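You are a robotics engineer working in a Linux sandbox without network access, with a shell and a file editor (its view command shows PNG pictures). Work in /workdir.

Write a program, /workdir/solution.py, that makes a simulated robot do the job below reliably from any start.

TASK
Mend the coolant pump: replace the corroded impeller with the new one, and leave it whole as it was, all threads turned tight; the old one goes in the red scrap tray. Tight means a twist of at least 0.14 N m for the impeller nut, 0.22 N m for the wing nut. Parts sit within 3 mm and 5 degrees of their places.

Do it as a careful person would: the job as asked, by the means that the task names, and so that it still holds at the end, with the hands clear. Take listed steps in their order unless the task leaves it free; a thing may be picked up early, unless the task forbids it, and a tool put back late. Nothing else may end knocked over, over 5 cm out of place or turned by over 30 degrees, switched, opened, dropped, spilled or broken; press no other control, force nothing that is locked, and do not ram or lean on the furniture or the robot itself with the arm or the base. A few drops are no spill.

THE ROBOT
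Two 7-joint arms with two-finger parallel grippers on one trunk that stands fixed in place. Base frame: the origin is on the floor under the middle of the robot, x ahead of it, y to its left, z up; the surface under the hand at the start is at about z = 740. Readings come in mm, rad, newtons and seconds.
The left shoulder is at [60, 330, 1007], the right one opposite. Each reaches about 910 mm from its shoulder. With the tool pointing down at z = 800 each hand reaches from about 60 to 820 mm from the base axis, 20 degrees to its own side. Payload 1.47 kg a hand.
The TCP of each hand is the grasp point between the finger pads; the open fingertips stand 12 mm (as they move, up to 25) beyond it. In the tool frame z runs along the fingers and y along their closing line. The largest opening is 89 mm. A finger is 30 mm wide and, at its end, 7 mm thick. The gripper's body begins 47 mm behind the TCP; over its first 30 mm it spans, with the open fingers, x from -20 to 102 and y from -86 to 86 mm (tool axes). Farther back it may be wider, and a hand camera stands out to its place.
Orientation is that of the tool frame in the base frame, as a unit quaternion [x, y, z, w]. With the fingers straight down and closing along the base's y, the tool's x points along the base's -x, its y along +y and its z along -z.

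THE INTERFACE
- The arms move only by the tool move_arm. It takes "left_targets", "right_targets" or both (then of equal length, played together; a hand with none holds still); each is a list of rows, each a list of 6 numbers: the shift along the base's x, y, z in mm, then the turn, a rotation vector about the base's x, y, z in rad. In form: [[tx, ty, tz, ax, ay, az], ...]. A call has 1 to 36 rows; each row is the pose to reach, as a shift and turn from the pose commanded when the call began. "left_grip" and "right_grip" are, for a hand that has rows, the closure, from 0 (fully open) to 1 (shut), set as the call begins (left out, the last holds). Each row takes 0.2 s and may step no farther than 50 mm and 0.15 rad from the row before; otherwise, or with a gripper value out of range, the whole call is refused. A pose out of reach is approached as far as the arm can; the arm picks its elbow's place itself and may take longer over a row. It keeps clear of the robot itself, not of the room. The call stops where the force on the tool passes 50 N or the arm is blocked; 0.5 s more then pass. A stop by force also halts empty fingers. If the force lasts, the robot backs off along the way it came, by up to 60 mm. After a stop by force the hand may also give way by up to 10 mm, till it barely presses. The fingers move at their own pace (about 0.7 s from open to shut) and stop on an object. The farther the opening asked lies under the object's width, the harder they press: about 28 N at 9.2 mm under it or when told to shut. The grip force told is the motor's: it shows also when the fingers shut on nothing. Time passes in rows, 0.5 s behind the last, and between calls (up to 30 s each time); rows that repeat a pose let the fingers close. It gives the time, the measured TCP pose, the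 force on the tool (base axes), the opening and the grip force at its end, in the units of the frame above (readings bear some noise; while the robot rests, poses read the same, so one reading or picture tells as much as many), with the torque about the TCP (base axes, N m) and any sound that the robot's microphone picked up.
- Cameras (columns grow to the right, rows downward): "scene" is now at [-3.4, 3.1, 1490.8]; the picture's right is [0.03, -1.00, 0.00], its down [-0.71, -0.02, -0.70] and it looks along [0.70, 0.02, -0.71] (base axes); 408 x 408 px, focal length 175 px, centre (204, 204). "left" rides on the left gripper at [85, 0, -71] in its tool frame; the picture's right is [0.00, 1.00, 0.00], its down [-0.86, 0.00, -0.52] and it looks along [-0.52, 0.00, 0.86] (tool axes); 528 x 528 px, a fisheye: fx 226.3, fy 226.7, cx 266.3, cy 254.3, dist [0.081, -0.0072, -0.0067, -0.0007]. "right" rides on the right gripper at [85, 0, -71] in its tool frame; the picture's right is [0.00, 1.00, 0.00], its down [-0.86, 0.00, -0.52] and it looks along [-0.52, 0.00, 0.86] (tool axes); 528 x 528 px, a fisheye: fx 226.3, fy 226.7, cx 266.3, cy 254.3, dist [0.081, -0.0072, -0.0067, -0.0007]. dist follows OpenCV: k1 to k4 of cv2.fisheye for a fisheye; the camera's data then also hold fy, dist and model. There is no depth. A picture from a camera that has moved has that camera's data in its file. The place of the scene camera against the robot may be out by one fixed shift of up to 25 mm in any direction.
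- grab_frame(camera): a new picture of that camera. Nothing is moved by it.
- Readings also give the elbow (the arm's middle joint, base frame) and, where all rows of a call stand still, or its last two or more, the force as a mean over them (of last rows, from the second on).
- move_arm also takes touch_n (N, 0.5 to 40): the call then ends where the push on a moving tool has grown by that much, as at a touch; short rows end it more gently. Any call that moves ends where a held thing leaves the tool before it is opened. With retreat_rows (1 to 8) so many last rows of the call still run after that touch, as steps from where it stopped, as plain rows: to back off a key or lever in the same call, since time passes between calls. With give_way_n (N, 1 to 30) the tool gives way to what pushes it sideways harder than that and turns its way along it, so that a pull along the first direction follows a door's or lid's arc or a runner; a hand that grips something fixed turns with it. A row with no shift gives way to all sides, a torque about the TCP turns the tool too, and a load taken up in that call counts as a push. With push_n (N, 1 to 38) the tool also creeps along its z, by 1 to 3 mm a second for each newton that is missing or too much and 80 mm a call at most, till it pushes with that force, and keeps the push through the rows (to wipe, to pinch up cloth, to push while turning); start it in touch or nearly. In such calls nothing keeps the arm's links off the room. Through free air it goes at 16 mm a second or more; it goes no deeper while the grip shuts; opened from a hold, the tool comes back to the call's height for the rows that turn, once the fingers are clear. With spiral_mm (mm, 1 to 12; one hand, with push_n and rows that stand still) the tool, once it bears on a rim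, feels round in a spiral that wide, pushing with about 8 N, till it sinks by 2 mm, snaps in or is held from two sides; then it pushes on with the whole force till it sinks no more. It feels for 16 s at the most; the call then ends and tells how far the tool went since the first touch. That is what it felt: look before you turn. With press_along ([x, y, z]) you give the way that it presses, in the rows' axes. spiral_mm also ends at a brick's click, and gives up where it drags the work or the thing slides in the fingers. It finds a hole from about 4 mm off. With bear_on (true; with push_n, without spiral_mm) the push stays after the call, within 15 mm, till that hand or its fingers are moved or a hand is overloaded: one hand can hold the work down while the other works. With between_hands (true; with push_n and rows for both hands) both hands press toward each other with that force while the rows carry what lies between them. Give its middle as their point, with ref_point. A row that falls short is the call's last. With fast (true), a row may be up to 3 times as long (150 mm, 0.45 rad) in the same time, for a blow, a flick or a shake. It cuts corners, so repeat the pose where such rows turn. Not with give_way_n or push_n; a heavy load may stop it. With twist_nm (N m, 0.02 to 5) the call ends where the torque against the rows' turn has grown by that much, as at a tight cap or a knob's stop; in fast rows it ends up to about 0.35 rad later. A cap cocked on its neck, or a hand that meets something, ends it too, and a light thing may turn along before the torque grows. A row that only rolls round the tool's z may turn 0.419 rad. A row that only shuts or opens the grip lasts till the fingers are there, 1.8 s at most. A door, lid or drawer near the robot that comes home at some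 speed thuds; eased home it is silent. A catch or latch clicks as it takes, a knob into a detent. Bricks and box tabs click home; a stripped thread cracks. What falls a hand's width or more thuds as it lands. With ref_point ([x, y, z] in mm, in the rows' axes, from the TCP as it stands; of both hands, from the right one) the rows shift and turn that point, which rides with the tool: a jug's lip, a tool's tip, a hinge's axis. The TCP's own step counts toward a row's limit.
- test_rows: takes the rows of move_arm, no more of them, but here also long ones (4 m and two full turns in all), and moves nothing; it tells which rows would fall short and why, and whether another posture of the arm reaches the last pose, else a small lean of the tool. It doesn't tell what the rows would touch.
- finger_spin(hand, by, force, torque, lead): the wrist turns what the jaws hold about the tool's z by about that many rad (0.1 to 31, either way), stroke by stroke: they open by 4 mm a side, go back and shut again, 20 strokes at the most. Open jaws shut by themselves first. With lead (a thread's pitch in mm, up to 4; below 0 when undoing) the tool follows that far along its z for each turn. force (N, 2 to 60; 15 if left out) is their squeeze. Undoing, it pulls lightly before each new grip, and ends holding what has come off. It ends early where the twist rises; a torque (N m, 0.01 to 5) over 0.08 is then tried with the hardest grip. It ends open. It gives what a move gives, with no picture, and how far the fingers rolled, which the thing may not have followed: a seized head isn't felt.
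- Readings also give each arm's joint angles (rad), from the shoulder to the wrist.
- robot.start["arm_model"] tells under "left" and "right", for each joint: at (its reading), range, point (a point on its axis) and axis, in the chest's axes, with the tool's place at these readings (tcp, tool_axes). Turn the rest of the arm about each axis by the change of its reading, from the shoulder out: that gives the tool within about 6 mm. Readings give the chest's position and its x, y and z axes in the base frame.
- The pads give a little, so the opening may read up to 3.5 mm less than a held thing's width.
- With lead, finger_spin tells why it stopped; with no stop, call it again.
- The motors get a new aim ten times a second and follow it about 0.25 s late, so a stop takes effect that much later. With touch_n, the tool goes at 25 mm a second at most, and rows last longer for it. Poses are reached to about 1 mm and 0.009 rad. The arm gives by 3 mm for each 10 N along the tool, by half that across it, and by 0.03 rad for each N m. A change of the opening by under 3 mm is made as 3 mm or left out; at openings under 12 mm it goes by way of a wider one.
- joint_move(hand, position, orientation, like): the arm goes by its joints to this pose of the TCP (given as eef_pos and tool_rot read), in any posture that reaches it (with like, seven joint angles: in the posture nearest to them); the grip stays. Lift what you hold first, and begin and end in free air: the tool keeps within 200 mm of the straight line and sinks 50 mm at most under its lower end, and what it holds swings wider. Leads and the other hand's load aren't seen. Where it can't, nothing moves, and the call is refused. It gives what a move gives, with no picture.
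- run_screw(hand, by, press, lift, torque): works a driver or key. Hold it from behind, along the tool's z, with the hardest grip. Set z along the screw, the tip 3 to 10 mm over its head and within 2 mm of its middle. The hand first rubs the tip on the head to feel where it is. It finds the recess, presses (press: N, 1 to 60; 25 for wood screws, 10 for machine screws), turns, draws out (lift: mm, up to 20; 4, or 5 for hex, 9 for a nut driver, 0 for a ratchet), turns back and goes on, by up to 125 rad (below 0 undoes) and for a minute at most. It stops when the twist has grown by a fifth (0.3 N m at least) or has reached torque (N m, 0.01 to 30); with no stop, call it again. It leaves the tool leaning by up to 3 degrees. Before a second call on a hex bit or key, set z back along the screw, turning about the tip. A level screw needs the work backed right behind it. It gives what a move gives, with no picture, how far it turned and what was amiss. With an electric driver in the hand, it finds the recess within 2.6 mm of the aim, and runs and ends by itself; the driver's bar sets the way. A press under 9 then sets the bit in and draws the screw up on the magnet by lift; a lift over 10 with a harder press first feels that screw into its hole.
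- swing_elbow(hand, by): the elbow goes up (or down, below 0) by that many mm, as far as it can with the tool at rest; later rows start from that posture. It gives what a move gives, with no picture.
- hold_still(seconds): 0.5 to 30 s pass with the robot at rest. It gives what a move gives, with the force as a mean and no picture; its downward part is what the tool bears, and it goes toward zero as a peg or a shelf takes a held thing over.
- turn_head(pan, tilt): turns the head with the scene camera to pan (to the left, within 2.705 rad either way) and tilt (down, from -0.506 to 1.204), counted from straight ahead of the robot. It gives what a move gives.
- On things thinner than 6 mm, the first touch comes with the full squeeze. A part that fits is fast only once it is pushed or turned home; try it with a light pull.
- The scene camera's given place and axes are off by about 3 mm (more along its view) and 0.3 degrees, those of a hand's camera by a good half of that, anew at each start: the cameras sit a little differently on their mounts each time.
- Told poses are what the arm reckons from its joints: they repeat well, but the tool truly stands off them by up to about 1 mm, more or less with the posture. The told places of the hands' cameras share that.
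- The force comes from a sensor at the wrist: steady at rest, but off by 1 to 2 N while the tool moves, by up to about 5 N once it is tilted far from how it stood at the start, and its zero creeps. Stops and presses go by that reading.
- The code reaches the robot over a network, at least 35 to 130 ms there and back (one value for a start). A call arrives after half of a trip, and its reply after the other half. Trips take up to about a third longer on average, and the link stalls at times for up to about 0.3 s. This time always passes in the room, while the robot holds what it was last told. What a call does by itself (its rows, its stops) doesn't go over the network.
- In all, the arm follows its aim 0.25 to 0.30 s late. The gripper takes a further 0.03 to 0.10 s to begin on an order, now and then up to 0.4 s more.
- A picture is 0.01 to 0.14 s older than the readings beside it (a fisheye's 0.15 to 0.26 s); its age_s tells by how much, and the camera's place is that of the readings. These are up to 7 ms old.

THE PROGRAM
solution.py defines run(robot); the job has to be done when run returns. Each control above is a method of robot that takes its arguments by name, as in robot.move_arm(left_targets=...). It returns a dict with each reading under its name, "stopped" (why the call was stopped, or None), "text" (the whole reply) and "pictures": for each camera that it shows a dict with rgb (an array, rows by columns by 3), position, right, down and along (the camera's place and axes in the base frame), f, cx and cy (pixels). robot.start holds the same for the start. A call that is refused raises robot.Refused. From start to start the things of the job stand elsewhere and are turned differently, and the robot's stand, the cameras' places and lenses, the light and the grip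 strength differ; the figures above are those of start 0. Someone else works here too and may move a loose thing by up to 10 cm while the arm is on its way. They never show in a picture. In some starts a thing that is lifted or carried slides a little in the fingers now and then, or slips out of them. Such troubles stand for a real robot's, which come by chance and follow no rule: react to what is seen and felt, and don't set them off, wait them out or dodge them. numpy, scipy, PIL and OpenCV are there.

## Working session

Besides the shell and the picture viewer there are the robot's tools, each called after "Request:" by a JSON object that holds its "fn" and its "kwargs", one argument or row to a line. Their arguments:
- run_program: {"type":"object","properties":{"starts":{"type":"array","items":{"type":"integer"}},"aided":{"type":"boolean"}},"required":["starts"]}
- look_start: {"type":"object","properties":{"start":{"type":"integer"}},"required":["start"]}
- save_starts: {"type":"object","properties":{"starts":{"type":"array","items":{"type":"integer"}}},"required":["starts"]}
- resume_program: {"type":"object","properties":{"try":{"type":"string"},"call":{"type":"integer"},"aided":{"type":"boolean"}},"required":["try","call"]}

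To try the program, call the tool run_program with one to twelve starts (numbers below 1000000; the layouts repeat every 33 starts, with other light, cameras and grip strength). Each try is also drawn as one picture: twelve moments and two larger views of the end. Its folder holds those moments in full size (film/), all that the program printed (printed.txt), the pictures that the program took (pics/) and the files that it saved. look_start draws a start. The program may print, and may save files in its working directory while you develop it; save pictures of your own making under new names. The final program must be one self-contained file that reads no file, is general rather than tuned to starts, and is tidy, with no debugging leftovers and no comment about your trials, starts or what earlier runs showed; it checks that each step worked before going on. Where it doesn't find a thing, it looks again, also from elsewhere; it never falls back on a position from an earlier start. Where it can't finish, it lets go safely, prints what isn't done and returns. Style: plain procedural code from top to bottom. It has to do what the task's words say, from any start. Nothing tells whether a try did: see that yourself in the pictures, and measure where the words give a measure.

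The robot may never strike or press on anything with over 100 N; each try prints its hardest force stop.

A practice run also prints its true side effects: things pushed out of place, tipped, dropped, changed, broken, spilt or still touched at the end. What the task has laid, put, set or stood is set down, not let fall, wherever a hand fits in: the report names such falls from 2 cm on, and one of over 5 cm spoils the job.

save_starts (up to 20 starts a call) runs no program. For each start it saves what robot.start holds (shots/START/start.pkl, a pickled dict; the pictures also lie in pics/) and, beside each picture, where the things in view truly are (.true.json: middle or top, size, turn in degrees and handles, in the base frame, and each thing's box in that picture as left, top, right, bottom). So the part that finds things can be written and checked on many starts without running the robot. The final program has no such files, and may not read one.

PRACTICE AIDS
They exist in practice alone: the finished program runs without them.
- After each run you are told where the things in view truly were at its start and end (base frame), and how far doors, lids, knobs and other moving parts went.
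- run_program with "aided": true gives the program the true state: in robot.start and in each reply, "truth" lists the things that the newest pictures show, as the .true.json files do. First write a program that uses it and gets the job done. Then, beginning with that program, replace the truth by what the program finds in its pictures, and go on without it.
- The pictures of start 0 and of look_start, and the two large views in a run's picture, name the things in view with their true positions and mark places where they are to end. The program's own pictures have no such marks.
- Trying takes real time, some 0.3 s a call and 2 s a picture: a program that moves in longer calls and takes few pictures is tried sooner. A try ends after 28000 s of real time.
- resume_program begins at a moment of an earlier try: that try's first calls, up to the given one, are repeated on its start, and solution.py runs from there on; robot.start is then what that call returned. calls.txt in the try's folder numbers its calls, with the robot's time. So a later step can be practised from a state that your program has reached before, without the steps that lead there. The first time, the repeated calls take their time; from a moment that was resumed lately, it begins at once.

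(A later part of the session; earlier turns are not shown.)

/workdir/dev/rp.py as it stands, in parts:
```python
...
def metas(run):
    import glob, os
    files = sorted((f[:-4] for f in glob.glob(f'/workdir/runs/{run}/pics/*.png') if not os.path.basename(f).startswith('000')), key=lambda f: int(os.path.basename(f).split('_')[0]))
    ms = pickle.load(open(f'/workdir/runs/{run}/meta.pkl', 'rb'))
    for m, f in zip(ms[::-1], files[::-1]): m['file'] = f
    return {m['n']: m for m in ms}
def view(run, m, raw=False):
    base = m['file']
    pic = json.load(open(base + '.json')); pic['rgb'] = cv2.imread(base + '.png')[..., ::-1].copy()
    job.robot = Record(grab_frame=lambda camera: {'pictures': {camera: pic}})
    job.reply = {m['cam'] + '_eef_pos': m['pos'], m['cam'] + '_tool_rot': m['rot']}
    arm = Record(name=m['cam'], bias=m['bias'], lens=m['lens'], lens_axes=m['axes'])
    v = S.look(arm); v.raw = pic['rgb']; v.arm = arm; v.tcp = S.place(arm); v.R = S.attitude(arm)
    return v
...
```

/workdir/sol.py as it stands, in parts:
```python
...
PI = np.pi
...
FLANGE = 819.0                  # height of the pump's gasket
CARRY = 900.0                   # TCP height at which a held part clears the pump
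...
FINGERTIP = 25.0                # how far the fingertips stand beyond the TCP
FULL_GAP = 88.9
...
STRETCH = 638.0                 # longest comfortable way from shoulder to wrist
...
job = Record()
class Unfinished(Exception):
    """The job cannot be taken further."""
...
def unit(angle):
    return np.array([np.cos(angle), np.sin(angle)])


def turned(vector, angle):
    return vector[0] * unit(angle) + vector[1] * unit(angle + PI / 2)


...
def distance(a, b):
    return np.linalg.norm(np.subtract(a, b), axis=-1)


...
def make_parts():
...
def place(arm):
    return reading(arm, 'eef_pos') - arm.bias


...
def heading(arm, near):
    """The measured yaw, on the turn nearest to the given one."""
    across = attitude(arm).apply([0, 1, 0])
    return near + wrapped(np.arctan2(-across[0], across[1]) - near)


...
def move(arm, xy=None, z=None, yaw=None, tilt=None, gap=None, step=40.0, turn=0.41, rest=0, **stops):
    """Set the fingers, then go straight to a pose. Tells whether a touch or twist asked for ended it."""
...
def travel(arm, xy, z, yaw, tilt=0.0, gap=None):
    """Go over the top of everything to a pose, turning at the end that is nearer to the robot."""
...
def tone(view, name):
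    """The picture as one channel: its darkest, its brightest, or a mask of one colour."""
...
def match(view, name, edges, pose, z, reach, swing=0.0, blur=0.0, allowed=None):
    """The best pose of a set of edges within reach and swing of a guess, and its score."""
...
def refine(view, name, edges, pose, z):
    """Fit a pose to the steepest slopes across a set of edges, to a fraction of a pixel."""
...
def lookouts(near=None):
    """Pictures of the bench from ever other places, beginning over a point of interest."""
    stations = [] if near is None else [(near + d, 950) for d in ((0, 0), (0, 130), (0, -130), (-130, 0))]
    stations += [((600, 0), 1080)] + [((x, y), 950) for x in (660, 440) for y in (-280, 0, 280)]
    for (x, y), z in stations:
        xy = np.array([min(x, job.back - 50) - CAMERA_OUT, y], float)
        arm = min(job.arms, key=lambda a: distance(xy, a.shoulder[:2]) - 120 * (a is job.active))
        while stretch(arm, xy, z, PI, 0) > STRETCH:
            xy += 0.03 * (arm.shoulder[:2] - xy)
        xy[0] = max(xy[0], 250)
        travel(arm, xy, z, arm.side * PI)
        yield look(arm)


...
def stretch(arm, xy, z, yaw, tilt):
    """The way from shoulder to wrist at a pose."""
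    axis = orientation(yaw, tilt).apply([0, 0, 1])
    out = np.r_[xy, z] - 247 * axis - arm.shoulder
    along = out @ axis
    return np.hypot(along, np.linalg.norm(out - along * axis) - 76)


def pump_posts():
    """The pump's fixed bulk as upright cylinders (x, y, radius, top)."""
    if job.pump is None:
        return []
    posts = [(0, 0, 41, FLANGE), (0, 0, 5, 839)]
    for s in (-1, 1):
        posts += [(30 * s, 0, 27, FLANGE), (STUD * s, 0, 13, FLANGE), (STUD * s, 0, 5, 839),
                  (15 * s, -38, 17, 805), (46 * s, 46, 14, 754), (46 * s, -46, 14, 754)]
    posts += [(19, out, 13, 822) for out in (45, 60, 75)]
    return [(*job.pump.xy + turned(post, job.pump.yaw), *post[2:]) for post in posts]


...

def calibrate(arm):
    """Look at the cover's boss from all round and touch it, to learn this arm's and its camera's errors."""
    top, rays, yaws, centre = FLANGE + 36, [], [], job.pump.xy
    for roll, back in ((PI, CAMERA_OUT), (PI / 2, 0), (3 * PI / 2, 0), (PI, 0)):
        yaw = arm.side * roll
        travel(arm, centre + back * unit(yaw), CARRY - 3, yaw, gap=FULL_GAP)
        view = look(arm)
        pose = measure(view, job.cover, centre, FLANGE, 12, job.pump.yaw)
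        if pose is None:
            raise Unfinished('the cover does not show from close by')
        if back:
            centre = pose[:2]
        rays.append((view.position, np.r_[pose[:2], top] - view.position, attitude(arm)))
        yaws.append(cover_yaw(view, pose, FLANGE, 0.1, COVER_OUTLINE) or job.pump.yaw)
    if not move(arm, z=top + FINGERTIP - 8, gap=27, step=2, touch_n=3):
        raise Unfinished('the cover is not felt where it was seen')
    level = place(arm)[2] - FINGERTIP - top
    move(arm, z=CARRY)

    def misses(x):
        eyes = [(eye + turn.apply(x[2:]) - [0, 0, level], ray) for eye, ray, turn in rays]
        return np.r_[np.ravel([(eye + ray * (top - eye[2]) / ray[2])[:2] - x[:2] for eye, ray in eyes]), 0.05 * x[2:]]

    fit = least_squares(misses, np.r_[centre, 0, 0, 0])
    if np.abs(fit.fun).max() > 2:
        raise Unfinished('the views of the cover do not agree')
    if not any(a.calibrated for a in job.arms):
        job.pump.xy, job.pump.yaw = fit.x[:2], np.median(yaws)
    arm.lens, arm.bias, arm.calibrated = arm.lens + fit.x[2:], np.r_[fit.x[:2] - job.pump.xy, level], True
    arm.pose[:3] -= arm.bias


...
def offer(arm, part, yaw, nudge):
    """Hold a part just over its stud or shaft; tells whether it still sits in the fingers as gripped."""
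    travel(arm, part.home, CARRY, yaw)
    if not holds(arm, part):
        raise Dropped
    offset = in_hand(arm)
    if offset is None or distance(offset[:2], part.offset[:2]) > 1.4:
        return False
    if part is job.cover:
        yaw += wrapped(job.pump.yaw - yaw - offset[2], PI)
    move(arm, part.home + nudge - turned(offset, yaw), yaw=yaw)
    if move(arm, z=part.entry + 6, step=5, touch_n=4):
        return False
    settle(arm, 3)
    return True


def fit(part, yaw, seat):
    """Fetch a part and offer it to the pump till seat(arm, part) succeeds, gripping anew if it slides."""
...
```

View /workdir/tmp/m.png

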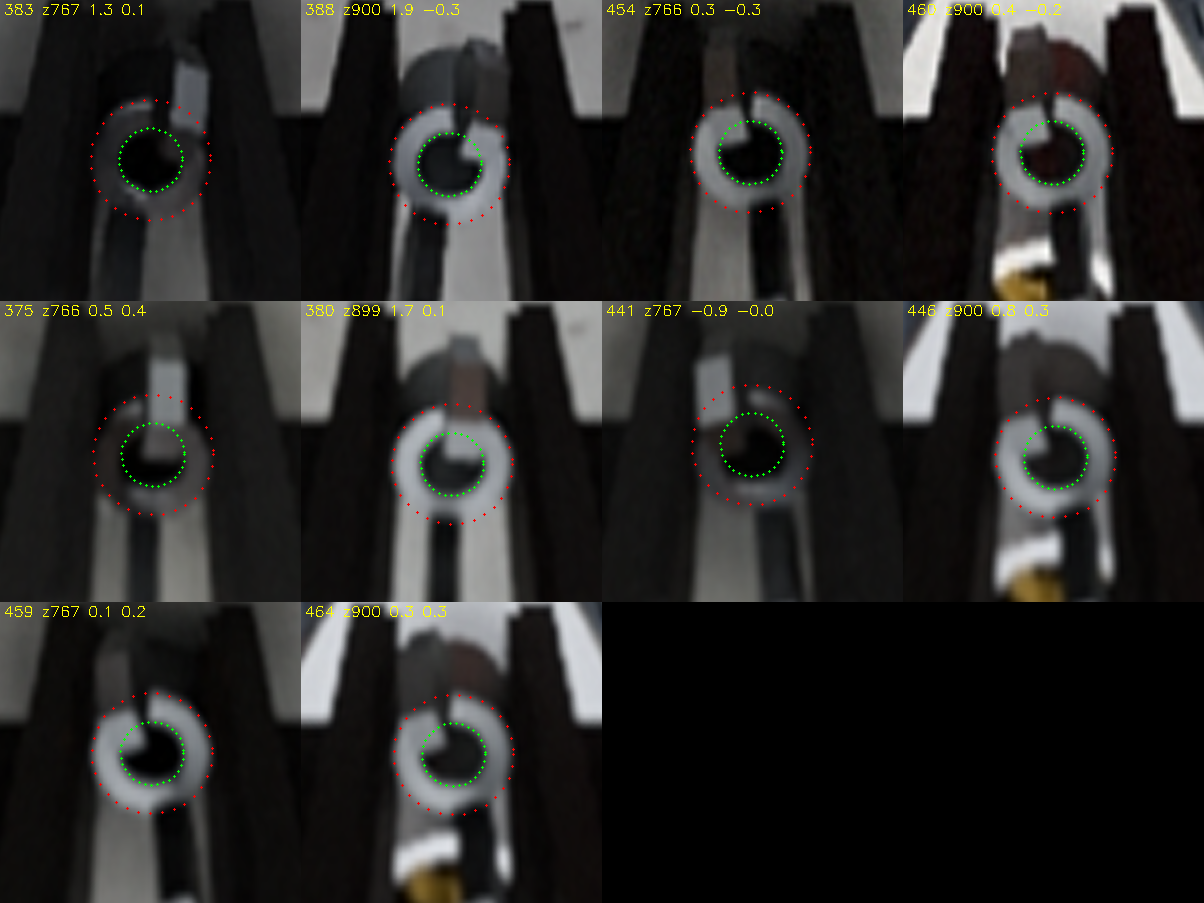

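```bash
cd /workdir/dev && cat > c5.py <<'E'
from rp import *
S.make_parts(); parts = {p.name: p for p in job.parts}
def load(run):
    out = []
    for n, m in metas(run).items():
        if 'axes' not in m: m.update(axes=np.array([[0,1,0],[-.8567,0,-.5158],[-.5158,0,.8567]]), lens=np.array([85.03, 0.65, -73.97]))
        if m['held'] and 'in_hand' in m['who']: out.append((run, n, m['held'], view(run, m)))
    return out
data = sum((load(r) for r in ('021_start2', '023_start172', '023_start169')), [])
for run, n, name, v in data:
    part = parts[name]; tcp = v.tcp; yaw = S.heading(v.arm, 0); foot = tcp[2] - part.grip
    tn, edges = part.bore
    v.tones['log'] = np.log(S.tone(v, tn) + 0.05)
    far = edges[edges[:, 3] > -0.55] if 'wing' in name else edges
    res = []
    for e, t in ((edges, tn), (edges, 'log'), (far, tn), (far, 'log')):
        p, sc = S.match(v, tn, e, np.r_[tcp[:2], yaw], foot, 7)
        q = S.refine(v, t, e, p, foot)
        res.append('%5.2f %5.2f' % tuple(S.turned(q[:2] - tcp[:2], -yaw)))
        if t == 'log': res.append('m %5.2f %5.2f s%.2f' % (*S.turned(p[:2] - tcp[:2], -yaw), sc))
    print(run[-4:], n, name[-8:], '%3.0f' % tcp[2], ' | '.join(res))
E
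python3 c5.py
```

```text
art2 246 impeller 779 -1.24 -1.35 | -1.26 -1.22 | m -1.00 -1.00 s0.58 | -1.24 -1.35 | -1.26 -1.22 | m -1.00 -1.00 s0.58
art2 251 impeller 900  1.82  0.19 |  1.79  0.21 | m  1.67  0.33 s0.74 |  1.82  0.19 |  1.79  0.21 | m  1.67  0.33 s0.74
art2 264 impeller 779 -1.92  0.09 | -1.91  0.09 | m -2.00  0.01 s0.76 | -1.92  0.09 | -1.91  0.09 | m -2.00  0.01 s0.76
art2 269 impeller 900 -1.88  0.18 | -1.93  0.21 | m -2.00  0.34 s0.73 | -1.88  0.18 | -1.93  0.21 | m -2.00  0.34 s0.73
art2 294 ller nut 768 -1.16  0.11 | -1.23  0.13 | m -1.33  0.00 s0.80 | -1.16  0.11 | -1.23  0.13 | m -1.33  0.00 s0.80
art2 299 ller nut 900 -1.12  0.13 | -1.14  0.12 | m -1.33  0.00 s0.72 | -1.12  0.13 | -1.14  0.12 | m -1.33  0.00 s0.72
art2 361 cover 778  0.41 -1.10 |  0.47 -1.03 | m  0.66 -1.67 s0.69 |  0.41 -1.10 |  0.47 -1.03 | m  0.66 -1.67 s0.69
art2 365 cover 900  0.52 -1.22 |  0.35 -2.14 | m  0.66 -1.67 s0.34 |  0.52 -1.22 |  0.35 -2.14 | m  0.66 -1.67 s0.34
art2 377 cover 778  0.33 -0.79 |  0.48  0.05 | m  0.67 -0.34 s0.70 |  0.33 -0.79 |  0.48  0.05 | m  0.67 -0.34 s0.70
art2 381 cover 900  0.32  0.24 |  0.41 -0.65 | m  0.67 -0.34 s0.30 |  0.32  0.24 |  0.41 -0.65 | m  0.67 -0.34 s0.30
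art2 394 wing nut 767 -0.20 -0.80 | -0.04 -0.61 | m -0.67 -0.66 s0.38 | -3.53 -3.44 | -4.15 -3.20 | m -3.67 -2.66 s0.37
art2 399 wing nut 900  1.81  0.15 |  1.75  0.11 | m  2.00 -0.01 s0.48 |  1.78  0.16 |  1.69  0.11 | m  1.67 -0.00 s0.62
art2 412 wing nut 766 -0.93 -0.52 | -0.96 -0.59 | m -1.00 -0.66 s0.59 | -0.82 -0.52 | -0.86 -0.62 | m -1.34 -0.66 s0.79
art2 417 wing nut 899 -0.92  0.30 | -0.88  0.27 | m -0.67  0.00 s0.47 | -0.95  0.31 | -0.95  0.28 | m -1.00  0.34 s0.60
art2 477 wing nut 767 -0.83  0.18 |  0.19  0.23 | m -0.33  0.33 s0.49 | -1.40  0.12 | -1.31  0.07 | m -2.33  0.01 s0.48
art2 482 wing nut 899  1.43  0.20 |  1.42  0.43 | m  1.33  0.33 s0.52 |  1.24  0.17 |  0.93  0.18 | m  1.00 -0.00 s0.61
art2 496 wing nut 767 -0.90  0.30 | -0.89  0.32 | m -1.00  0.34 s0.62 | -0.97  0.31 | -1.17  0.25 | m -1.33  0.00 s0.75
art2 501 wing nut 900 -0.84  0.35 | -0.73  0.54 | m -1.00  0.34 s0.52 | -0.99  0.33 | -1.15  0.33 | m -1.00  0.34 s0.63
t172 272 impeller 779 -1.83  0.55 | -1.83  0.62 | m -1.33  0.67 s0.67 | -1.83  0.55 | -1.83  0.62 | m -1.33  0.67 s0.67
t172 278 impeller 900  1.98 -0.22 |  1.89 -0.29 | m  2.00 -0.34 s0.78 |  1.98 -0.22 |  1.89 -0.29 | m  2.00 -0.34 s0.78
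t172 301 ller nut 768 -0.55  0.23 | -0.57  0.26 | m  0.00  0.33 s0.68 | -0.55  0.23 | -0.57  0.26 | m  0.00  0.33 s0.68
t172 306 ller nut 900  0.73 -0.17 |  0.69 -0.20 | m  0.67 -0.34 s0.73 |  0.73 -0.17 |  0.69 -0.20 | m  0.67 -0.34 s0.73
t172 366 cover 778 -0.04  0.82 | -0.12  0.85 | m  0.00  0.67 s0.72 | -0.04  0.82 | -0.12  0.85 | m  0.00  0.67 s0.72
t172 370 cover 900 -0.08  0.78 | -0.12  0.81 | m  0.33 -0.00 s0.41 | -0.08  0.78 | -0.12  0.81 | m  0.33 -0.00 s0.41
t172 383 wing nut 767 -1.14 -0.63 | -1.26 -0.56 | m -1.00 -0.66 s0.53 | -1.63 -0.57 | -1.62 -0.55 | m -2.67 -0.33 s0.53
t172 388 wing nut 900  1.87 -0.25 |  1.96 -0.34 | m  2.00 -0.34 s0.52 |  1.79 -0.20 |  1.77 -0.26 | m  2.00 -0.34 s0.56Traceback (most recent call last):
  File "/workdir/dev/c5.py", line 11, in <module>
    part = parts[name]; tcp = v.tcp; yaw = S.heading(v.arm, 0); foot = tcp[2] - part.grip
                                           ~~~~~~~~~^^^^^^^^^^
  File "/workdir/sol.py", line 127, in heading
    across = attitude(arm).apply([0, 1, 0])
             ~~~~~~~~^^^^^
  File "/workdir/sol.py", line 122, in attitude
    return Rotation.from_quat(reading(arm, 'tool_rot'))
                              ~~~~~~~^^^^^^^^^^^^^^^^^
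  File "/workdir/sol.py", line 114, in reading
    return np.array(job.reply[f'{arm.name}_{name}'], float)
                    ~~~~~~~~~^^^^^^^^^^^^^^^^^^^^^^
KeyError: 'left_tool_rot'
```

```bash
cd /workdir/dev && sed -i 's/yaw = S.heading(v.arm, 0);/ac = v.R.apply([0, 1, 0]); yaw = np.arctan2(-ac[0], ac[1]);/' c5.py && python3 c5.py
```

```text
art2 246 impeller 779  1.83  0.18 |  1.93  0.14 | m  1.41  0.09 s0.58 |  1.83  0.18 |  1.93  0.14 | m  1.41  0.09 s0.58
art2 251 impeller 900  1.82  0.20 |  1.80  0.22 | m  1.67  0.33 s0.74 |  1.82  0.20 |  1.80  0.22 | m  1.67  0.33 s0.74
art2 264 impeller 779 -1.91  0.20 | -1.92  0.16 | m -2.00  0.10 s0.76 | -1.91  0.20 | -1.92  0.16 | m -2.00  0.10 s0.76
art2 269 impeller 900 -1.88  0.18 | -1.93  0.21 | m -2.00  0.34 s0.73 | -1.88  0.18 | -1.93  0.21 | m -2.00  0.34 s0.73
art2 294 ller nut 768 -1.16  0.18 | -1.23  0.18 | m -1.33  0.06 s0.80 | -1.16  0.18 | -1.23  0.18 | m -1.33  0.06 s0.80
art2 299 ller nut 900 -1.13  0.12 | -1.15  0.12 | m -1.33 -0.00 s0.72 | -1.13  0.12 | -1.15  0.12 | m -1.33 -0.00 s0.72
art2 361 cover 778  1.11  0.41 |  1.04  0.47 | m  1.67  0.66 s0.69 |  1.11  0.41 |  1.04  0.47 | m  1.67  0.66 s0.69
art2 365 cover 900  1.22  0.52 |  2.13  0.35 | m  1.67  0.66 s0.34 |  1.22  0.52 |  2.13  0.35 | m  1.67  0.66 s0.34
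art2 377 cover 778  0.23  0.60 | -0.04  0.48 | m  0.33  0.67 s0.70 |  0.23  0.60 | -0.04  0.48 | m  0.33  0.67 s0.70
art2 381 cover 900 -0.25  0.32 |  0.62  0.43 | m  0.34  0.67 s0.30 | -0.25  0.32 |  0.62  0.43 | m  0.34  0.67 s0.30
art2 394 wing nut 767  0.60  0.43 |  0.47  0.38 | m  0.94  0.07 s0.38 |  1.47  0.25 |  1.02  0.28 | m  1.16  0.33 s0.54
art2 399 wing nut 900  1.80  0.16 |  1.76  0.11 | m  2.00  0.01 s0.48 |  1.78  0.17 |  1.67  0.12 | m  1.67  0.00 s0.62
art2 412 wing nut 766 -1.08  0.22 | -1.18  0.18 | m -1.19  0.14 s0.59 | -1.13  0.21 | -1.34  0.19 | m -1.45  0.35 s0.75
art2 417 wing nut 899 -0.92  0.30 | -0.88  0.27 | m -0.67  0.00 s0.47 | -0.95  0.31 | -0.95  0.28 | m -1.00  0.34 s0.60
art2 477 wing nut 767  0.86  0.12 |  0.87  0.19 | m  0.74 -0.09 s0.49 |  0.86  0.19 |  0.56  0.12 | m  0.63  0.23 s0.58
art2 482 wing nut 899  1.42  0.21 |  1.44  0.49 | m  1.33  0.34 s0.52 |  1.23  0.18 |  0.91  0.19 | m  1.00  0.01 s0.61
art2 496 wing nut 767 -0.87  0.34 | -0.88  0.36 | m -0.98  0.39 s0.62 | -0.94  0.34 | -1.08  0.31 | m -1.33  0.07 s0.76
art2 501 wing nut 900 -0.84  0.35 | -0.74  0.52 | m -1.00  0.34 s0.53 | -0.98  0.33 | -1.13  0.34 | m -1.00  0.34 s0.63
t172 272 impeller 779  1.91 -0.19 |  1.94 -0.27 | m  1.43 -0.41 s0.67 |  1.91 -0.19 |  1.94 -0.27 | m  1.43 -0.41 s0.67
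t172 278 impeller 900  1.98 -0.22 |  1.89 -0.30 | m  2.00 -0.34 s0.78 |  1.98 -0.22 |  1.89 -0.30 | m  2.00 -0.34 s0.78
t172 301 ller nut 768  0.57 -0.19 |  0.57 -0.21 | m  0.02 -0.33 s0.67 |  0.57 -0.19 |  0.57 -0.21 | m  0.02 -0.33 s0.67
t172 306 ller nut 900  0.73 -0.17 |  0.70 -0.19 | m  0.67 -0.33 s0.73 |  0.73 -0.17 |  0.70 -0.19 | m  0.67 -0.33 s0.73
t172 366 cover 778 -0.82 -0.04 | -0.84 -0.11 | m -0.67  0.00 s0.72 | -0.82 -0.04 | -0.84 -0.11 | m -0.67  0.00 s0.72
t172 370 cover 900 -0.78 -0.09 | -0.81 -0.12 | m  0.00  0.33 s0.41 | -0.78 -0.09 | -0.81 -0.12 | m  0.00  0.33 s0.41
t172 383 wing nut 767  1.41  0.01 |  1.42 -0.15 | m  1.19  0.16 s0.53 |  1.24  0.05 |  1.02  0.05 | m  0.89  0.30 s0.62
t172 388 wing nut 900  1.88 -0.25 |  1.96 -0.34 | m  2.00 -0.33 s0.52 |  1.78 -0.20 |  1.77 -0.25 | m  2.00 -0.33 s0.56
t172 454 wing nut 766  0.31 -0.24 |  0.30 -0.21 | m  0.43 -0.20 s0.61 |  0.15 -0.28 |  0.11 -0.24 | m  0.11 -0.31 s0.74
t172 460 wing nut 900  0.35 -0.15 |  0.35 -0.08 | m  0.33 -0.00 s0.53 |  0.27 -0.15 |  0.13 -0.13 | m  0.33 -0.00 s0.63
t169 264 impeller 780 -0.10  0.09 | -0.08  0.09 | m -0.00  0.00 s0.66 | -0.10  0.09 | -0.08  0.09 | m -0.00  0.00 s0.66
t169 269 impeller 900 -0.04  0.07 | -0.00  0.02 | m -0.00  0.00 s0.66 | -0.04  0.07 | -0.00  0.02 | m -0.00  0.00 s0.66
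t169 293 ller nut 768 -0.36  0.26 | -0.31  0.27 | m -0.69  0.29 s0.59 | -0.36  0.26 | -0.31  0.27 | m -0.69  0.29 s0.59
t169 298 ller nut 900 -0.28  0.16 | -0.25  0.15 | m -0.33 -0.00 s0.61 | -0.28  0.16 | -0.25  0.15 | m -0.33 -0.00 s0.61
t169 358 cover 778  0.26  0.60 |  0.11  0.52 | m  0.33  0.67 s0.65 |  0.26  0.60 |  0.11  0.52 | m  0.33  0.67 s0.65
t169 362 cover 900  0.29  0.59 |  0.02  0.46 | m  0.33  0.67 s0.33 |  0.29  0.59 |  0.02  0.46 | m  0.33  0.67 s0.33
t169 375 wing nut 766  0.55  0.40 |  0.27  0.49 | m  0.69  0.29 s0.37 |  0.48  0.36 | -0.04  0.48 | m  0.69  0.29 s0.50
t169 380 wing nut 899  1.72  0.12 |  1.59  0.17 | m  1.67 -0.00 s0.38 |  1.51  0.18 |  1.45  0.20 | m  1.67  0.33 s0.50
t169 441 wing nut 767 -0.75 -0.13 | -0.66 -0.26 | m -0.20 -0.43 s0.46 | -0.47 -0.04 | -0.91 -0.14 | m -0.31 -0.11 s0.54
t169 446 wing nut 900  0.82  0.29 |  0.87  0.49 | m  1.00  0.33 s0.46 |  0.66  0.22 |  0.44  0.19 | m  0.67  0.33 s0.51
t169 459 wing nut 767  0.11  0.23 |  0.05  0.33 | m  0.00  0.00 s0.51 | -0.13  0.10 | -0.50  0.11 | m -0.68 -0.29 s0.63
t169 464 wing nut 900  0.31  0.32 |  0.34  0.53 | m  0.33  0.33 s0.44 |  0.12  0.24 |  0.01  0.33 | m  0.00  0.33 s0.50
```

```bash
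cd /workdir && python3 - <<'E'
s = open('sol.py').read()
def rep(a, b, n=1):
    global s
    assert s.count(a) == n, (a, s.count(a))
    s = s.replace(a, b)
rep('''        while stretch(arm, xy, z, PI, 0) > STRETCH:
            xy += 0.03 * (arm.shoulder[:2] - xy)
        xy[0] = max(xy[0], 250)
''', '''        xy = within_reach(arm, xy, z)
        xy[0] = max(xy[0], 250)
''')
rep('''def pump_posts():''', '''def within_reach(arm, xy, z):
    """The place nearest to xy at which the hand can stand upright."""
    while stretch(arm, xy, z, 0, 0) > STRETCH:
        xy = xy + 0.01 * (arm.shoulder[:2] - xy)
    return xy


def pump_posts():''')
rep('''    """Look at the cover's boss from all round and touch it, to learn this arm's and its camera's errors."""
    top, rays, yaws, centre = FLANGE + 36, [], [], job.pump.xy
''', '''    """Look at the cover's boss from all round, to learn this arm's and its camera's errors.

    The first arm also fixes the pump's place, and its height by a touch.
    """
    top, rays, yaws, centre = FLANGE + 36, [], [], job.pump.xy
    first = not any(a.calibrated for a in job.arms)
''')
rep('''        travel(arm, centre + back * unit(yaw), CARRY - 3, yaw, gap=FULL_GAP)''',
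    '''        travel(arm, within_reach(arm, centre + back * unit(yaw), CARRY), CARRY, yaw, gap=FULL_GAP)''')
rep('''    if not move(arm, z=top + FINGERTIP - 8, gap=27, step=2, touch_n=3):
        raise Unfinished('the cover is not felt where it was seen')
    level = place(arm)[2] - FINGERTIP - top
    move(arm, z=CARRY)

    def misses(x):
        eyes = [(eye + turn.apply(x[2:]) - [0, 0, level], ray) for eye, ray, turn in rays]
''', '''    level = 0.0
    if first:
        if not move(arm, z=top + FINGERTIP - 8, gap=27, step=2, touch_n=3):
            raise Unfinished('the cover is not felt where it was seen')
        level = place(arm)[2] - FINGERTIP - top
        move(arm, z=CARRY)

    def misses(x):
        eyes = [(eye + turn.apply(x[2:]) - [0, 0, level], ray) for eye, ray, turn in rays]
''')
rep('''    if not any(a.calibrated for a in job.arms):
        job.pump.xy, job.pump.yaw = fit.x[:2], np.median(yaws)
    arm.lens, arm.bias, arm.calibrated = arm.lens + fit.x[2:], np.r_[fit.x[:2] - job.pump.xy, level], True
    arm.pose[:3] -= arm.bias
''', '''    if first:
        job.pump.xy, job.pump.yaw = fit.x[:2], np.median(yaws)
    arm.lens, arm.calibrated = arm.lens + fit.x[2:], True
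    shift_frame(arm, np.r_[fit.x[:2] - job.pump.xy, 0])
    for each in job.arms:
        shift_frame(each, [0, 0, level])
''')
rep('''def calibrate(arm):''', '''def shift_frame(arm, error):
    arm.bias += error
    arm.pose[:3] -= error


def calibrate(arm):''')
rep('''distance(offset[:2], part.offset[:2]) > 1.4:''', '''distance(offset[:2], part.offset[:2]) > 2:''')
open('sol.py', 'w').write(s)
E
cat sol.py dev/debug.py > solution.py; python3 -c "print([(198+l) for l in (19,25,11,13,15,26,9,27,28,30,14,0)])"
```

```text
[217, 223, 209, 211, 213, 224, 207, 225, 226, 228, 212, 198]
```

Request:
{"fn": "run_program", "kwargs": {
  "starts": [217,223,209,211,213,224,207,225],
  "aided": true
}}

```text
start 217: the program ran to its end; ended at 921 s after 515 calls; force stops 0; side effects: none; picture: runs/024_start217/film.png
truly, at the start (base frame, mm): new impeller middle [515.0, 45.0, 753.0], turned 8.0 degrees; pump cover middle [685.0, 50.0, 837.0], turned -90.0 degrees; wing nut middle [685.0, 110.0, 836.0], turned -90.0 degrees; wing nut middle [685.0, -10.0, 836.0], turned -90.0 degrees; red scrap tray top [770.0, 280.0, 744.0], turned -90.0 degrees
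truly, at the end (base frame, mm): pump cover middle [685.0, 51.0, 837.0], turned -90.0 degrees; impeller nut middle [685.0, 50.0, 837.0], turned -95.0 degrees; wing nut middle [685.0, 110.0, 836.0], turned -53.0 degrees; wing nut middle [685.0, -10.0, 836.0], turned -87.0 degrees; corroded impeller middle [767.0, 280.0, 757.0], turned -95.0 degrees; red scrap tray top [770.0, 280.0, 744.0], turned -90.0 degrees
The pump is mended and the corroded impeller lies in the scrap tray.

start 223: the program ran to its end; ended at 466 s after 242 calls; force stops 1, the hardest at 74 N; side effects: none; picture: runs/024_start223/film.png
truly, at the start (base frame, mm): new impeller middle [610.0, 201.0, 753.0], turned -157.0 degrees; pump cover middle [635.0, 100.0, 837.0], turned -90.0 degrees; wing nut middle [635.0, 160.0, 836.0], turned -90.0 degrees; wing nut middle [635.0, 40.0, 836.0], turned -90.0 degrees; red scrap tray top [720.0, 330.0, 744.0], turned -90.0 degrees
truly, at the end (base frame, mm): new impeller middle [635.0, 100.0, 818.0], turned 135.0 degrees; pump cover middle [435.0, 20.0, 758.0], turned -90.0 degrees; impeller nut middle [395.0, 200.0, 747.0], turned -93.0 degrees; wing nut middle [475.0, 160.0, 750.0], turned -97.0 degrees; wing nut middle [516.0, 260.0, 750.0], turned -97.0 degrees; corroded impeller middle [721.0, 329.0, 757.0], turned -93.0 degrees; red scrap tray top [720.0, 330.0, 744.0], turned -90.0 degrees
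Stopped: the left hand was stopped: stopped in row 4 (left hand): the force on the tool passed its limit at 74 N (the readings are from after the stop); the commanded pose is now the measured one.
Not done: fit the new impeller; tighten the impeller nut; fit the cover; tighten one wing nut; tighten the other wing nut; check the work.

start 209: the program ran to its end; ended at 855 s after 476 calls; force stops 0; side effects: none; picture: runs/024_start209/film.png
truly, at the start (base frame, mm): new impeller middle [743.0, -124.0, 753.0], turned -89.0 degrees; pump cover middle [585.0, 50.0, 837.0], turned -90.0 degrees; wing nut middle [585.0, 110.0, 836.0], turned -90.0 degrees; wing nut middle [585.0, -10.0, 836.0], turned -90.0 degrees; red scrap tray top [670.0, 280.0, 744.0], turned -90.0 degrees; scrap tray middle [670.0, 280.0, 752.0], turned -90.0 degrees
truly, at the end (base frame, mm): pump cover middle [585.0, 50.0, 837.0], turned -90.0 degrees; impeller nut middle [585.0, 50.0, 837.0], turned 77.0 degrees; wing nut middle [585.0, 110.0, 836.0], turned 115.0 degrees; wing nut middle [585.0, -10.0, 836.0], turned -55.0 degrees; corroded impeller middle [671.0, 277.0, 757.0], turned -93.0 degrees; red scrap tray top [670.0, 280.0, 744.0], turned -90.0 degrees
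The pump is mended and the corroded impeller lies in the scrap tray.

start 211: the program ran to its end; ended at 851 s after 502 calls; force stops 0; side effects: none; picture: runs/024_start211/film.png
truly, at the start (base frame, mm): new impeller middle [783.0, -113.0, 753.0], turned 46.0 degrees; pump cover middle [635.0, -100.0, 837.0], turned -90.0 degrees; wing nut middle [635.0, -40.0, 836.0], turned -90.0 degrees; wing nut middle [635.0, -160.0, 836.0], turned -90.0 degrees; red scrap tray top [609.0, 26.0, 744.0], turned -171.0 degrees
truly, at the end (base frame, mm): new impeller middle [635.0, -100.0, 818.0], turned 125.0 degrees; pump cover middle [636.0, -99.0, 837.0], turned -90.0 degrees; impeller nut middle [635.0, -100.0, 837.0], turned 69.0 degrees; wing nut middle [635.0, -40.0, 836.0], turned -88.0 degrees; wing nut middle [635.0, -160.0, 836.0], turned 98.0 degrees; corroded impeller middle [609.0, 27.0, 757.0], turned 68.0 degrees; red scrap tray top [609.0, 26.0, 744.0], turned -171.0 degrees
The pump is mended and the corroded impeller lies in the scrap tray.

start 213: the program ran to its end; ended at 663 s after 384 calls; force stops 1, the hardest at 86 N; side effects: none; picture: runs/024_start213/film.png
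truly, at the start (base frame, mm): new impeller middle [770.0, -76.0, 753.0], turned -56.0 degrees; pump cover middle [635.0, 0.0, 837.0], turned -90.0 degrees; wing nut middle [635.0, 60.0, 836.0], turned -90.0 degrees; wing nut middle [635.0, -60.0, 836.0], turned -90.0 degrees; red scrap tray top [720.0, 230.0, 744.0], turned -90.0 degrees
truly, at the end (base frame, mm): pump cover middle [635.0, 0.0, 837.0], turned -90.0 degrees; impeller nut middle [635.0, 0.0, 837.0], turned -14.0 degrees; wing nut middle [474.0, 59.0, 750.0], turned -93.0 degrees; wing nut middle [537.0, 65.0, 750.0], turned -88.0 degrees; corroded impeller middle [723.0, 233.0, 757.0], turned -93.0 degrees; red scrap tray top [720.0, 230.0, 744.0], turned -90.0 degrees
The second wing nut slipped out of the fingers.
Stopped: the right hand was stopped: stopped in row 4 (right hand): the force on the tool passed its limit at 86 N (the readings are from after the stop); the commanded pose is now the measured one.
Not done: tighten one wing nut; tighten the other wing nut; check the work.

start 224: the program ran to its end; ended at 926 s after 516 calls; force stops 0; side effects: none; picture: runs/024_start224/film.png
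truly, at the start (base frame, mm): new impeller middle [737.0, -19.0, 753.0], turned 29.0 degrees; pump cover middle [635.0, -100.0, 837.0], turned -90.0 degrees; wing nut middle [635.0, -40.0, 836.0], turned -90.0 degrees; wing nut middle [635.0, -160.0, 836.0], turned -90.0 degrees; red scrap tray top [720.0, 130.0, 744.0], turned -90.0 degrees
truly, at the end (base frame, mm): pump cover middle [636.0, -100.0, 837.0], turned -90.0 degrees; impeller nut middle [635.0, -100.0, 837.0], turned -91.0 degrees; wing nut middle [635.0, -40.0, 836.0], turned -89.0 degrees; wing nut middle [635.0, -160.0, 836.0], turned 96.0 degrees; corroded impeller middle [728.0, 134.0, 757.0], turned -35.0 degrees; red scrap tray top [720.0, 130.0, 744.0], turned -90.0 degrees
The pump is mended and the corroded impeller lies in the scrap tray.

start 207: the program ran to its end; ended at 876 s after 496 calls; force stops 0; side effects: none; picture: runs/024_start207/film.png
truly, at the start (base frame, mm): new impeller middle [508.0, 96.0, 753.0], turned -113.0 degrees; pump cover middle [585.0, 0.0, 837.0], turned -90.0 degrees; impeller nut middle [585.0, 0.0, 837.0], turned -90.0 degrees; wing nut middle [585.0, 60.0, 836.0], turned -90.0 degrees; wing nut middle [585.0, -60.0, 836.0], turned -90.0 degrees; red scrap tray top [722.0, -81.0, 744.0], turned -91.0 degrees; scrap tray middle [722.0, -81.0, 752.0], turned -91.0 degrees
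truly, at the end (base frame, mm): pump cover middle [585.0, 0.0, 837.0], turned -90.0 degrees; impeller nut middle [585.0, 0.0, 837.0], turned 170.0 degrees; wing nut middle [585.0, 60.0, 836.0], turned -63.0 degrees; wing nut middle [585.0, -60.0, 836.0], turned 93.0 degrees; corroded impeller middle [717.0, -91.0, 757.0], turned -175.0 degrees; red scrap tray top [722.0, -81.0, 744.0], turned -91.0 degrees
The pump is mended and the corroded impeller lies in the scrap tray.

start 225: the program ran to its end; ended at 554 s after 339 calls; force stops 0; side effects: none; picture: runs/024_start225/film.png
truly, at the start (base frame, mm): new impeller middle [625.0, -176.0, 753.0], turned -65.0 degrees; pump cover middle [635.0, 100.0, 837.0], turned -90.0 degrees; wing nut middle [635.0, 160.0, 836.0], turned -90.0 degrees; wing nut middle [635.0, 40.0, 836.0], turned -90.0 degrees; red scrap tray top [625.0, 250.0, 744.0], turned -4.0 degrees; scrap tray middle [625.0, 250.0, 752.0], turned -4.0 degrees
truly, at the end (base frame, mm): new impeller middle [558.0, -268.0, 753.0], turned -66.0 degrees; pump cover middle [435.0, 21.0, 758.0], turned -90.0 degrees; impeller nut middle [395.0, 200.0, 747.0], turned -93.0 degrees; wing nut middle [475.0, 159.0, 750.0], turned -96.0 degrees; wing nut middle [475.0, 259.0, 750.0], turned -96.0 degrees; corroded impeller middle [628.0, 253.0, 757.0], turned 38.0 degrees; red scrap tray top [625.0, 250.0, 744.0], turned -4.0 degrees; scrap tray middle [625.0, 250.0, 752.0], turned -4.0 degrees
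Stopped: the new impeller cannot be picked up.
Not done: fit the new impeller; tighten the impeller nut; fit the cover; tighten one wing nut; tighten the other wing nut; check the work.
```

```bash
cd /workdir && echo 223 && grep -v "<< match" runs/024_start223/log.txt | tail -42 | cut -c1-230; echo; echo 213;  grep -v "<< match" runs/024_start213/log.txt | tail -62 | cut -c1-250
```

```text
223
>> fetch (left new_impeller)
#214 t422 l n5 G36 p(608.5 201.2 900.8) y3.14 l0.004 F(0.2 -0.1 -0.1) M(0.02 0.03 0.00) g36.1 j70.7  
#215 t425 l n5 p(608.4 200.3 900.4) y-1.39 l0.004 F(0.1 -0.1 0.0) M(0.00 0.03 -0.01) g36.1 j72.3  
#216 t426 l n3 p(607.9 200.0 823.8) y-1.39 l0.004 F(0.4 -0.1 0.2) M(0.01 0.07 -0.01) g36.1 j72.4  
#217 pic left
  << measure(new_impeller) = (609.91 200.31 0.00) 
  << inspect(new_impeller) = True (609.9 200.3) T(610 201 753) y-157.0 t0
>> grasp (left new_impeller 4.9 0.0)
#218 t427 l n1 p(609.7 200.5 823.9) y-1.39 l0.004 F(0.1 -0.6 0.1) M(0.08 0.03 -0.01) g36.1 j72.4  
#219 t429 l n9 to4 p(609.6 200.2 779.5) y-1.39 l0.004 F(0.1 0.0 0.3) M(0.00 0.02 0.00) g36.1 j72.4  
#220 t430 l n1 G0 p(609.7 200.3 779.7) y-1.38 l0.004 F(-0.2 0.3 0.3) M(0.00 -0.03 0.00) g18.8 j72.4  
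#221 pic left
  << measure(new_impeller) = (609.65 200.22 0.00) 
  << in_hand(left) = (0.064 -0.066 -4.900) T(609 201 753) y-157.0 t0
  << grasp(left new_impeller) = True 
  << fetch(left new_impeller) = None 
>> offer (left new_impeller 4.7 (0.0 0.0))
#222 t432 l n4 p(608.9 200.9 899.3) y-1.38 l0.004 F(0.2 0.0 -1.5) M(0.02 0.04 0.01) g18.8 j72.3  
#223 t433 l n1 p(609.6 200.3 901.0) y-1.57 l0.003 F(0.3 -0.3 -1.2) M(0.04 0.03 -0.01) g18.8 j72.2  
#224 t434 l n3 p(634.9 100.3 900.0) y-1.57 l0.003 F(-0.4 -0.1 -1.3) M(-0.01 -0.04 -0.01) g18.8 j72.3  
#225 t435 l n2 p(635.0 100.6 900.6) y-1.57 l0.003 F(0.1 -0.2 -1.1) M(0.02 0.00 0.00) g18.8 j72.3  
#226 pic left
  << measure(new_impeller) = (635.06 100.50 -0.19) 
  << in_hand(left) = (0.099 0.056 -4.900) T(635 101 873) y-168.0 t0
#227 t436 l n1 p(635.0 100.6 900.6) y-1.57 l0.003 F(-0.2 -0.1 -1.2) M(0.01 -0.03 -0.01) g18.8 j72.3  
#228 t438 l n4 to4 p(635.0 100.4 883.2) y-1.57 l0.003 F(0.0 -0.2 -1.1) M(0.02 0.00 0.00) g18.8 j72.3  
  << offer(left new_impeller) = True 
>> press_on (left new_impeller)
#229 t440 l n7 to4 p(634.9 100.0 874.9) y-1.57 l0.003 F(-0.2 -0.3 1.5) M(0.02 0.03 0.00) g18.8 j72.3  
#230 t442 l n8 p(634.9 100.7 869.7) y1.57 l0.004 F(0.0 0.2 2.1) M(0.02 0.00 -0.02) g18.8 j7-0.7  
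#231 t444 l n8 p(634.8 99.6 864.5) y-1.57 l0.004 F(0.3 -1.0 1.4) M(0.01 0.03 0.02) g18.8 j72.3  
#232 t447 l n8 p(635.3 100.5 859.9) y1.56 l0.003 F(0.8 -0.5 2.3) M(0.01 0.05 -0.02) g18.8 j7-0.7  
#233 t449 l n8 p(635.1 100.0 854.6) y-1.57 l0.006 F(0.9 -2.7 1.8) M(0.02 0.01 0.00) g18.8 j72.3  
#234 t451 l n8 p(635.1 100.8 849.8) y1.57 l0.002 F(-0.2 -0.5 3.2) M(0.00 -0.02 0.04) g18.8 j7-0.7  
#235 t453 l n8 p(635.1 99.7 844.6) y-1.57 l0.000 F(1.5 -1.5 2.1) M(-0.05 -0.04 -0.02) g18.8 j72.3  
#236 t456 l n8 p(635.2 99.9 842.3) y1.57 l0.004 F(-0.3 -0.7 5.5) M(0.07 0.10 0.09) g18.8 j7-0.6  
#237 t458 l n8 p(635.3 99.6 842.1) y-1.58 l0.004 F(-3.3 0.5 13.6) M(0.09 0.29 -0.11) g18.8 j72.3  
#238 t459 l n8 p(635.2 99.9 842.7) y-2.56 l0.003 F(1.1 -1.3 2.6) M(-0.07 0.01 0.07) g18.8 j71.4 STOP:stopped in row 4 (left hand): the force on the tool passed i 
#239 t460 l n20 to6 p(635.0 100.1 842.7) y-2.57 l0.002 F(0.6 -1.2 -0.9) M(0.02 -0.04 0.00) g18.8 j71.4 STOP:stopped in row 3 (left hand): the force on the tool changed  
#240 t462 l n1 G39 p(635.0 100.1 842.7) y-2.57 l0.002 F(0.1 -0.2 -0.1) M(0.03 0.01 0.01) g39.2 j71.4  
#241 t463 l n2 p(635.2 99.8 900.4) y-2.57 l0.002 F(0.4 0.0 -0.4) M(0.01 0.08 0.00) g39.2 j71.4  
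#242 t466 l n11 p(329.8 379.9 1030.0) y-2.56 l0.004 F(-0.2 -0.1 0.2) M(0.03 -0.03 0.00) g39.2 j71.1  

213
  << grasp(left cover) = True 
  << fetch(left cover) = None 
>> offer (left cover 3.1 (0.0 0.0))
#350 t613 l n4 p(433.3 -80.8 900.7) y3.14 l0.004 F(0.3 -0.8 -1.8) M(0.12 0.01 0.02) g36.1 j70.4  
#351 t615 l n6 p(634.7 -0.3 899.7) y3.14 l0.006 F(0.3 -0.5 -2.2) M(0.10 0.03 0.03) g36.1 j70.2  
#352 t616 l n2 p(635.3 0.3 900.6) y-3.14 l0.006 F(0.1 -0.3 -1.9) M(0.06 0.01 0.03) g36.1 j70.2  
#353 pic left
  << measure(cover) = (635.42 0.03 -1.57) 
  << cover_yaw() = -1.570 
  << in_hand(left) = (-0.121 0.273 -4.714) T(637 0 880) y-90.0 t0
#354 t617 l n1 p(635.3 0.3 900.5) y-3.14 l0.006 F(0.0 -0.4 -1.8) M(0.07 -0.01 0.03) g36.1 j70.2  
#355 t618 l n4 to4 p(634.6 0.6 880.5) y-3.14 l0.007 F(0.2 -0.4 -2.2) M(0.07 0.02 0.03) g36.1 j70.2  
  << offer(left cover) = True 
>> put_on (left cover)
#356 t621 l n20 to5 p(634.3 0.1 869.2) y-3.14 l0.006 F(-0.2 -0.6 -1.6) M(0.08 0.07 0.06) g36.1 j70.2 STOP:stopped in row 11 (left hand): the force on the tool changed 
#357 t626 l n3 pu9 sp4 p(633.1 0.4 857.3) y-3.14 l0.016 F(0.6 -0.7 -2.1) M(0.07 -0.04 0.07) g36.1 j70.2 STOP:stopped in row 3 (left hand): it sank and bears again, or is the left tool went since the first touch: [-1.5, 0.7, -0.1]
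#358 t628 l n1 G56 p(633.2 0.3 857.5) y-3.14 l0.016 F(0.0 -0.2 -0.5) M(0.05 -0.02 0.03) g55.9 j70.2  
  << put_on(left cover) = True 
#359 t628 l n2 p(632.9 0.8 900.4) y-3.14 l0.016 F(-0.1 -0.9 -1.1) M(0.15 -0.03 0.04) g55.9 j70.2  
==== STEP 10 tighten one wing nut (call 359, t628)
>> fetch (left second_wing_nut)
#360 t630 l n6 G50 p(533.9 139.6 899.2) y-3.14 l0.019 F(0.6 -0.3 -0.3) M(0.05 0.07 0.02) g49.9 j70.0  
#361 t632 l n3 p(535.4 139.6 900.1) y-2.31 l0.014 F(0.2 -0.9 -0.9) M(0.15 0.03 0.04) g49.9 j70.7  
#362 t634 l n4 p(534.4 139.5 811.5) y-2.32 l0.014 F(0.5 -0.7 -0.4) M(0.12 0.06 0.03) g49.9 j70.6  
#363 t634 l n2 p(535.2 140.0 812.2) y-2.31 l0.004 F(0.0 -0.2 -0.7) M(0.02 0.00 0.03) g49.9 j70.6  
#364 pic left
  << measure(second_wing_nut) = (535.02 139.20 4.77) 
  << inspect(second_wing_nut) = True (535.0 139.2) T(474 59 750) y-93.0 t0 T(535 139 750) y-95.0 t0
>> grasp (left second_wing_nut 4.0 0.0)
#365 t635 l n1 p(535.4 139.5 812.7) y-2.31 l0.004 F(0.2 -0.1 -0.6) M(0.01 0.02 0.03) g49.9 j70.6  
#366 t638 l n9 to4 p(535.1 139.4 767.1) y-2.31 l0.004 F(0.1 0.1 -0.2) M(-0.01 0.00 0.04) g49.9 j70.6  
#367 t639 l n1 G0 p(535.1 139.4 767.1) y-2.31 l0.004 F(0.1 0.1 -0.2) M(0.00 0.00 0.03) g16.1 j70.6  
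#368 pic left
  << measure(second_wing_nut) = (534.15 137.90 4.77) 
  << in_hand(left) = (1.747 0.307 0.800) T(474 59 750) y-93.0 t0 T(534 139 750) y-113.0 t1
  << grasp(left second_wing_nut) = True 
  << fetch(left second_wing_nut) = None 
>> offer (left second_wing_nut 4.7 (0.0 0.0))
#369 t640 l n4 p(534.9 139.3 900.5) y-2.31 l0.004 F(0.7 -1.0 -0.7) M(0.15 0.08 0.03) g16.1 j70.7  
#370 t641 l n2 p(535.2 139.1 900.8) y-1.56 l0.004 F(0.3 -1.0 -0.3) M(0.16 0.01 0.04) g0.0 j71.4 STOP:stopped in row 2 (left hand): the held thing left the tool;  heard: thud
>> lose (left)
#371 t643 l n1 G50 p(535.3 139.1 900.6) y-1.57 l0.002 F(0.1 -0.4 -0.5) M(0.06 0.00 0.03) g49.9 j71.4  
  << lose(left) = None 
>> fetch (left second_wing_nut)
#372 t644 l n5 G50 p(535.1 139.4 811.2) y-1.57 l0.002 F(0.8 -0.5 -0.2) M(0.07 0.10 0.03) g49.9 j71.3  
#373 pic left
  << measure(second_wing_nut) = None 
  << inspect(second_wing_nut) = False (535.2 139.1) T(474 59 750) y-93.0 t0 T(537 65 750) y-88.0 t0
>> search (second_wing_nut ())
#374 t646 l n3 p(535.4 138.7 900.3) y-1.57 l0.002 F(0.0 -0.5 -0.7) M(0.08 -0.02 0.03) g49.9 j71.4  
#375 t647 l n3 p(449.2 139.9 949.5) y-1.57 l0.006 F(0.3 0.2 -0.5) M(0.00 0.01 0.03) g49.9 j71.4  
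#376 t648 l n4 p(450.0 138.7 949.7) y3.14 l0.004 F(0.3 -0.3 -0.8) M(0.04 0.03 0.03) g49.9 j70.1  
#377 t649 l n2 p(450.4 138.8 949.9) y-3.14 l0.004 F(0.6 -0.1 -0.5) M(0.01 0.07 0.02) g49.9 j70.1  
#378 pic left
  << spot(second_wing_nut) = True (537.8 65.3) T(474 59 750) y-93.0 t0 T(537 65 750) y-88.0 t0
  << search(second_wing_nut) = None 
#379 t652 l n8 p(330.1 380.3 1029.8) y-3.14 l0.006 F(0.3 -0.4 -0.8) M(0.05 0.02 0.03) g49.9 j7-0.5  
#380 t654 r n5 G50 p(380.1 -442.3 991.4) y-0.36 l0.006 F(0.7 -0.3 -0.6) M(0.06 0.12 0.02) g49.9 j7-2.0  
#381 t657 r n13 p(588.6 2.5 861.5) y-0.37 l0.008 F(1.1 -0.5 -0.4) M(0.05 0.16 0.02) g49.9 j7-1.6  
#382 t658 r n4 p(588.2 12.3 809.4) y-0.37 l0.039 F(-0.5 -1.5 3.0) M(0.03 0.04 0.00) g65.1 j7-1.6 STOP:stopped in row 4 (right hand): the force on the tool passed  
#383 t660 r n3 p(588.1 12.2 898.2) y-0.36 l0.034 F(0.8 -0.5 -0.4) M(0.07 0.12 0.02) g61.6 j7-1.6  
#384 t663 r n13 p(330.1 -379.8 1028.8) y-0.36 l0.038 F(0.6 -0.1 0.0) M(0.01 0.11 0.02) g61.2 j7-1.8  
```

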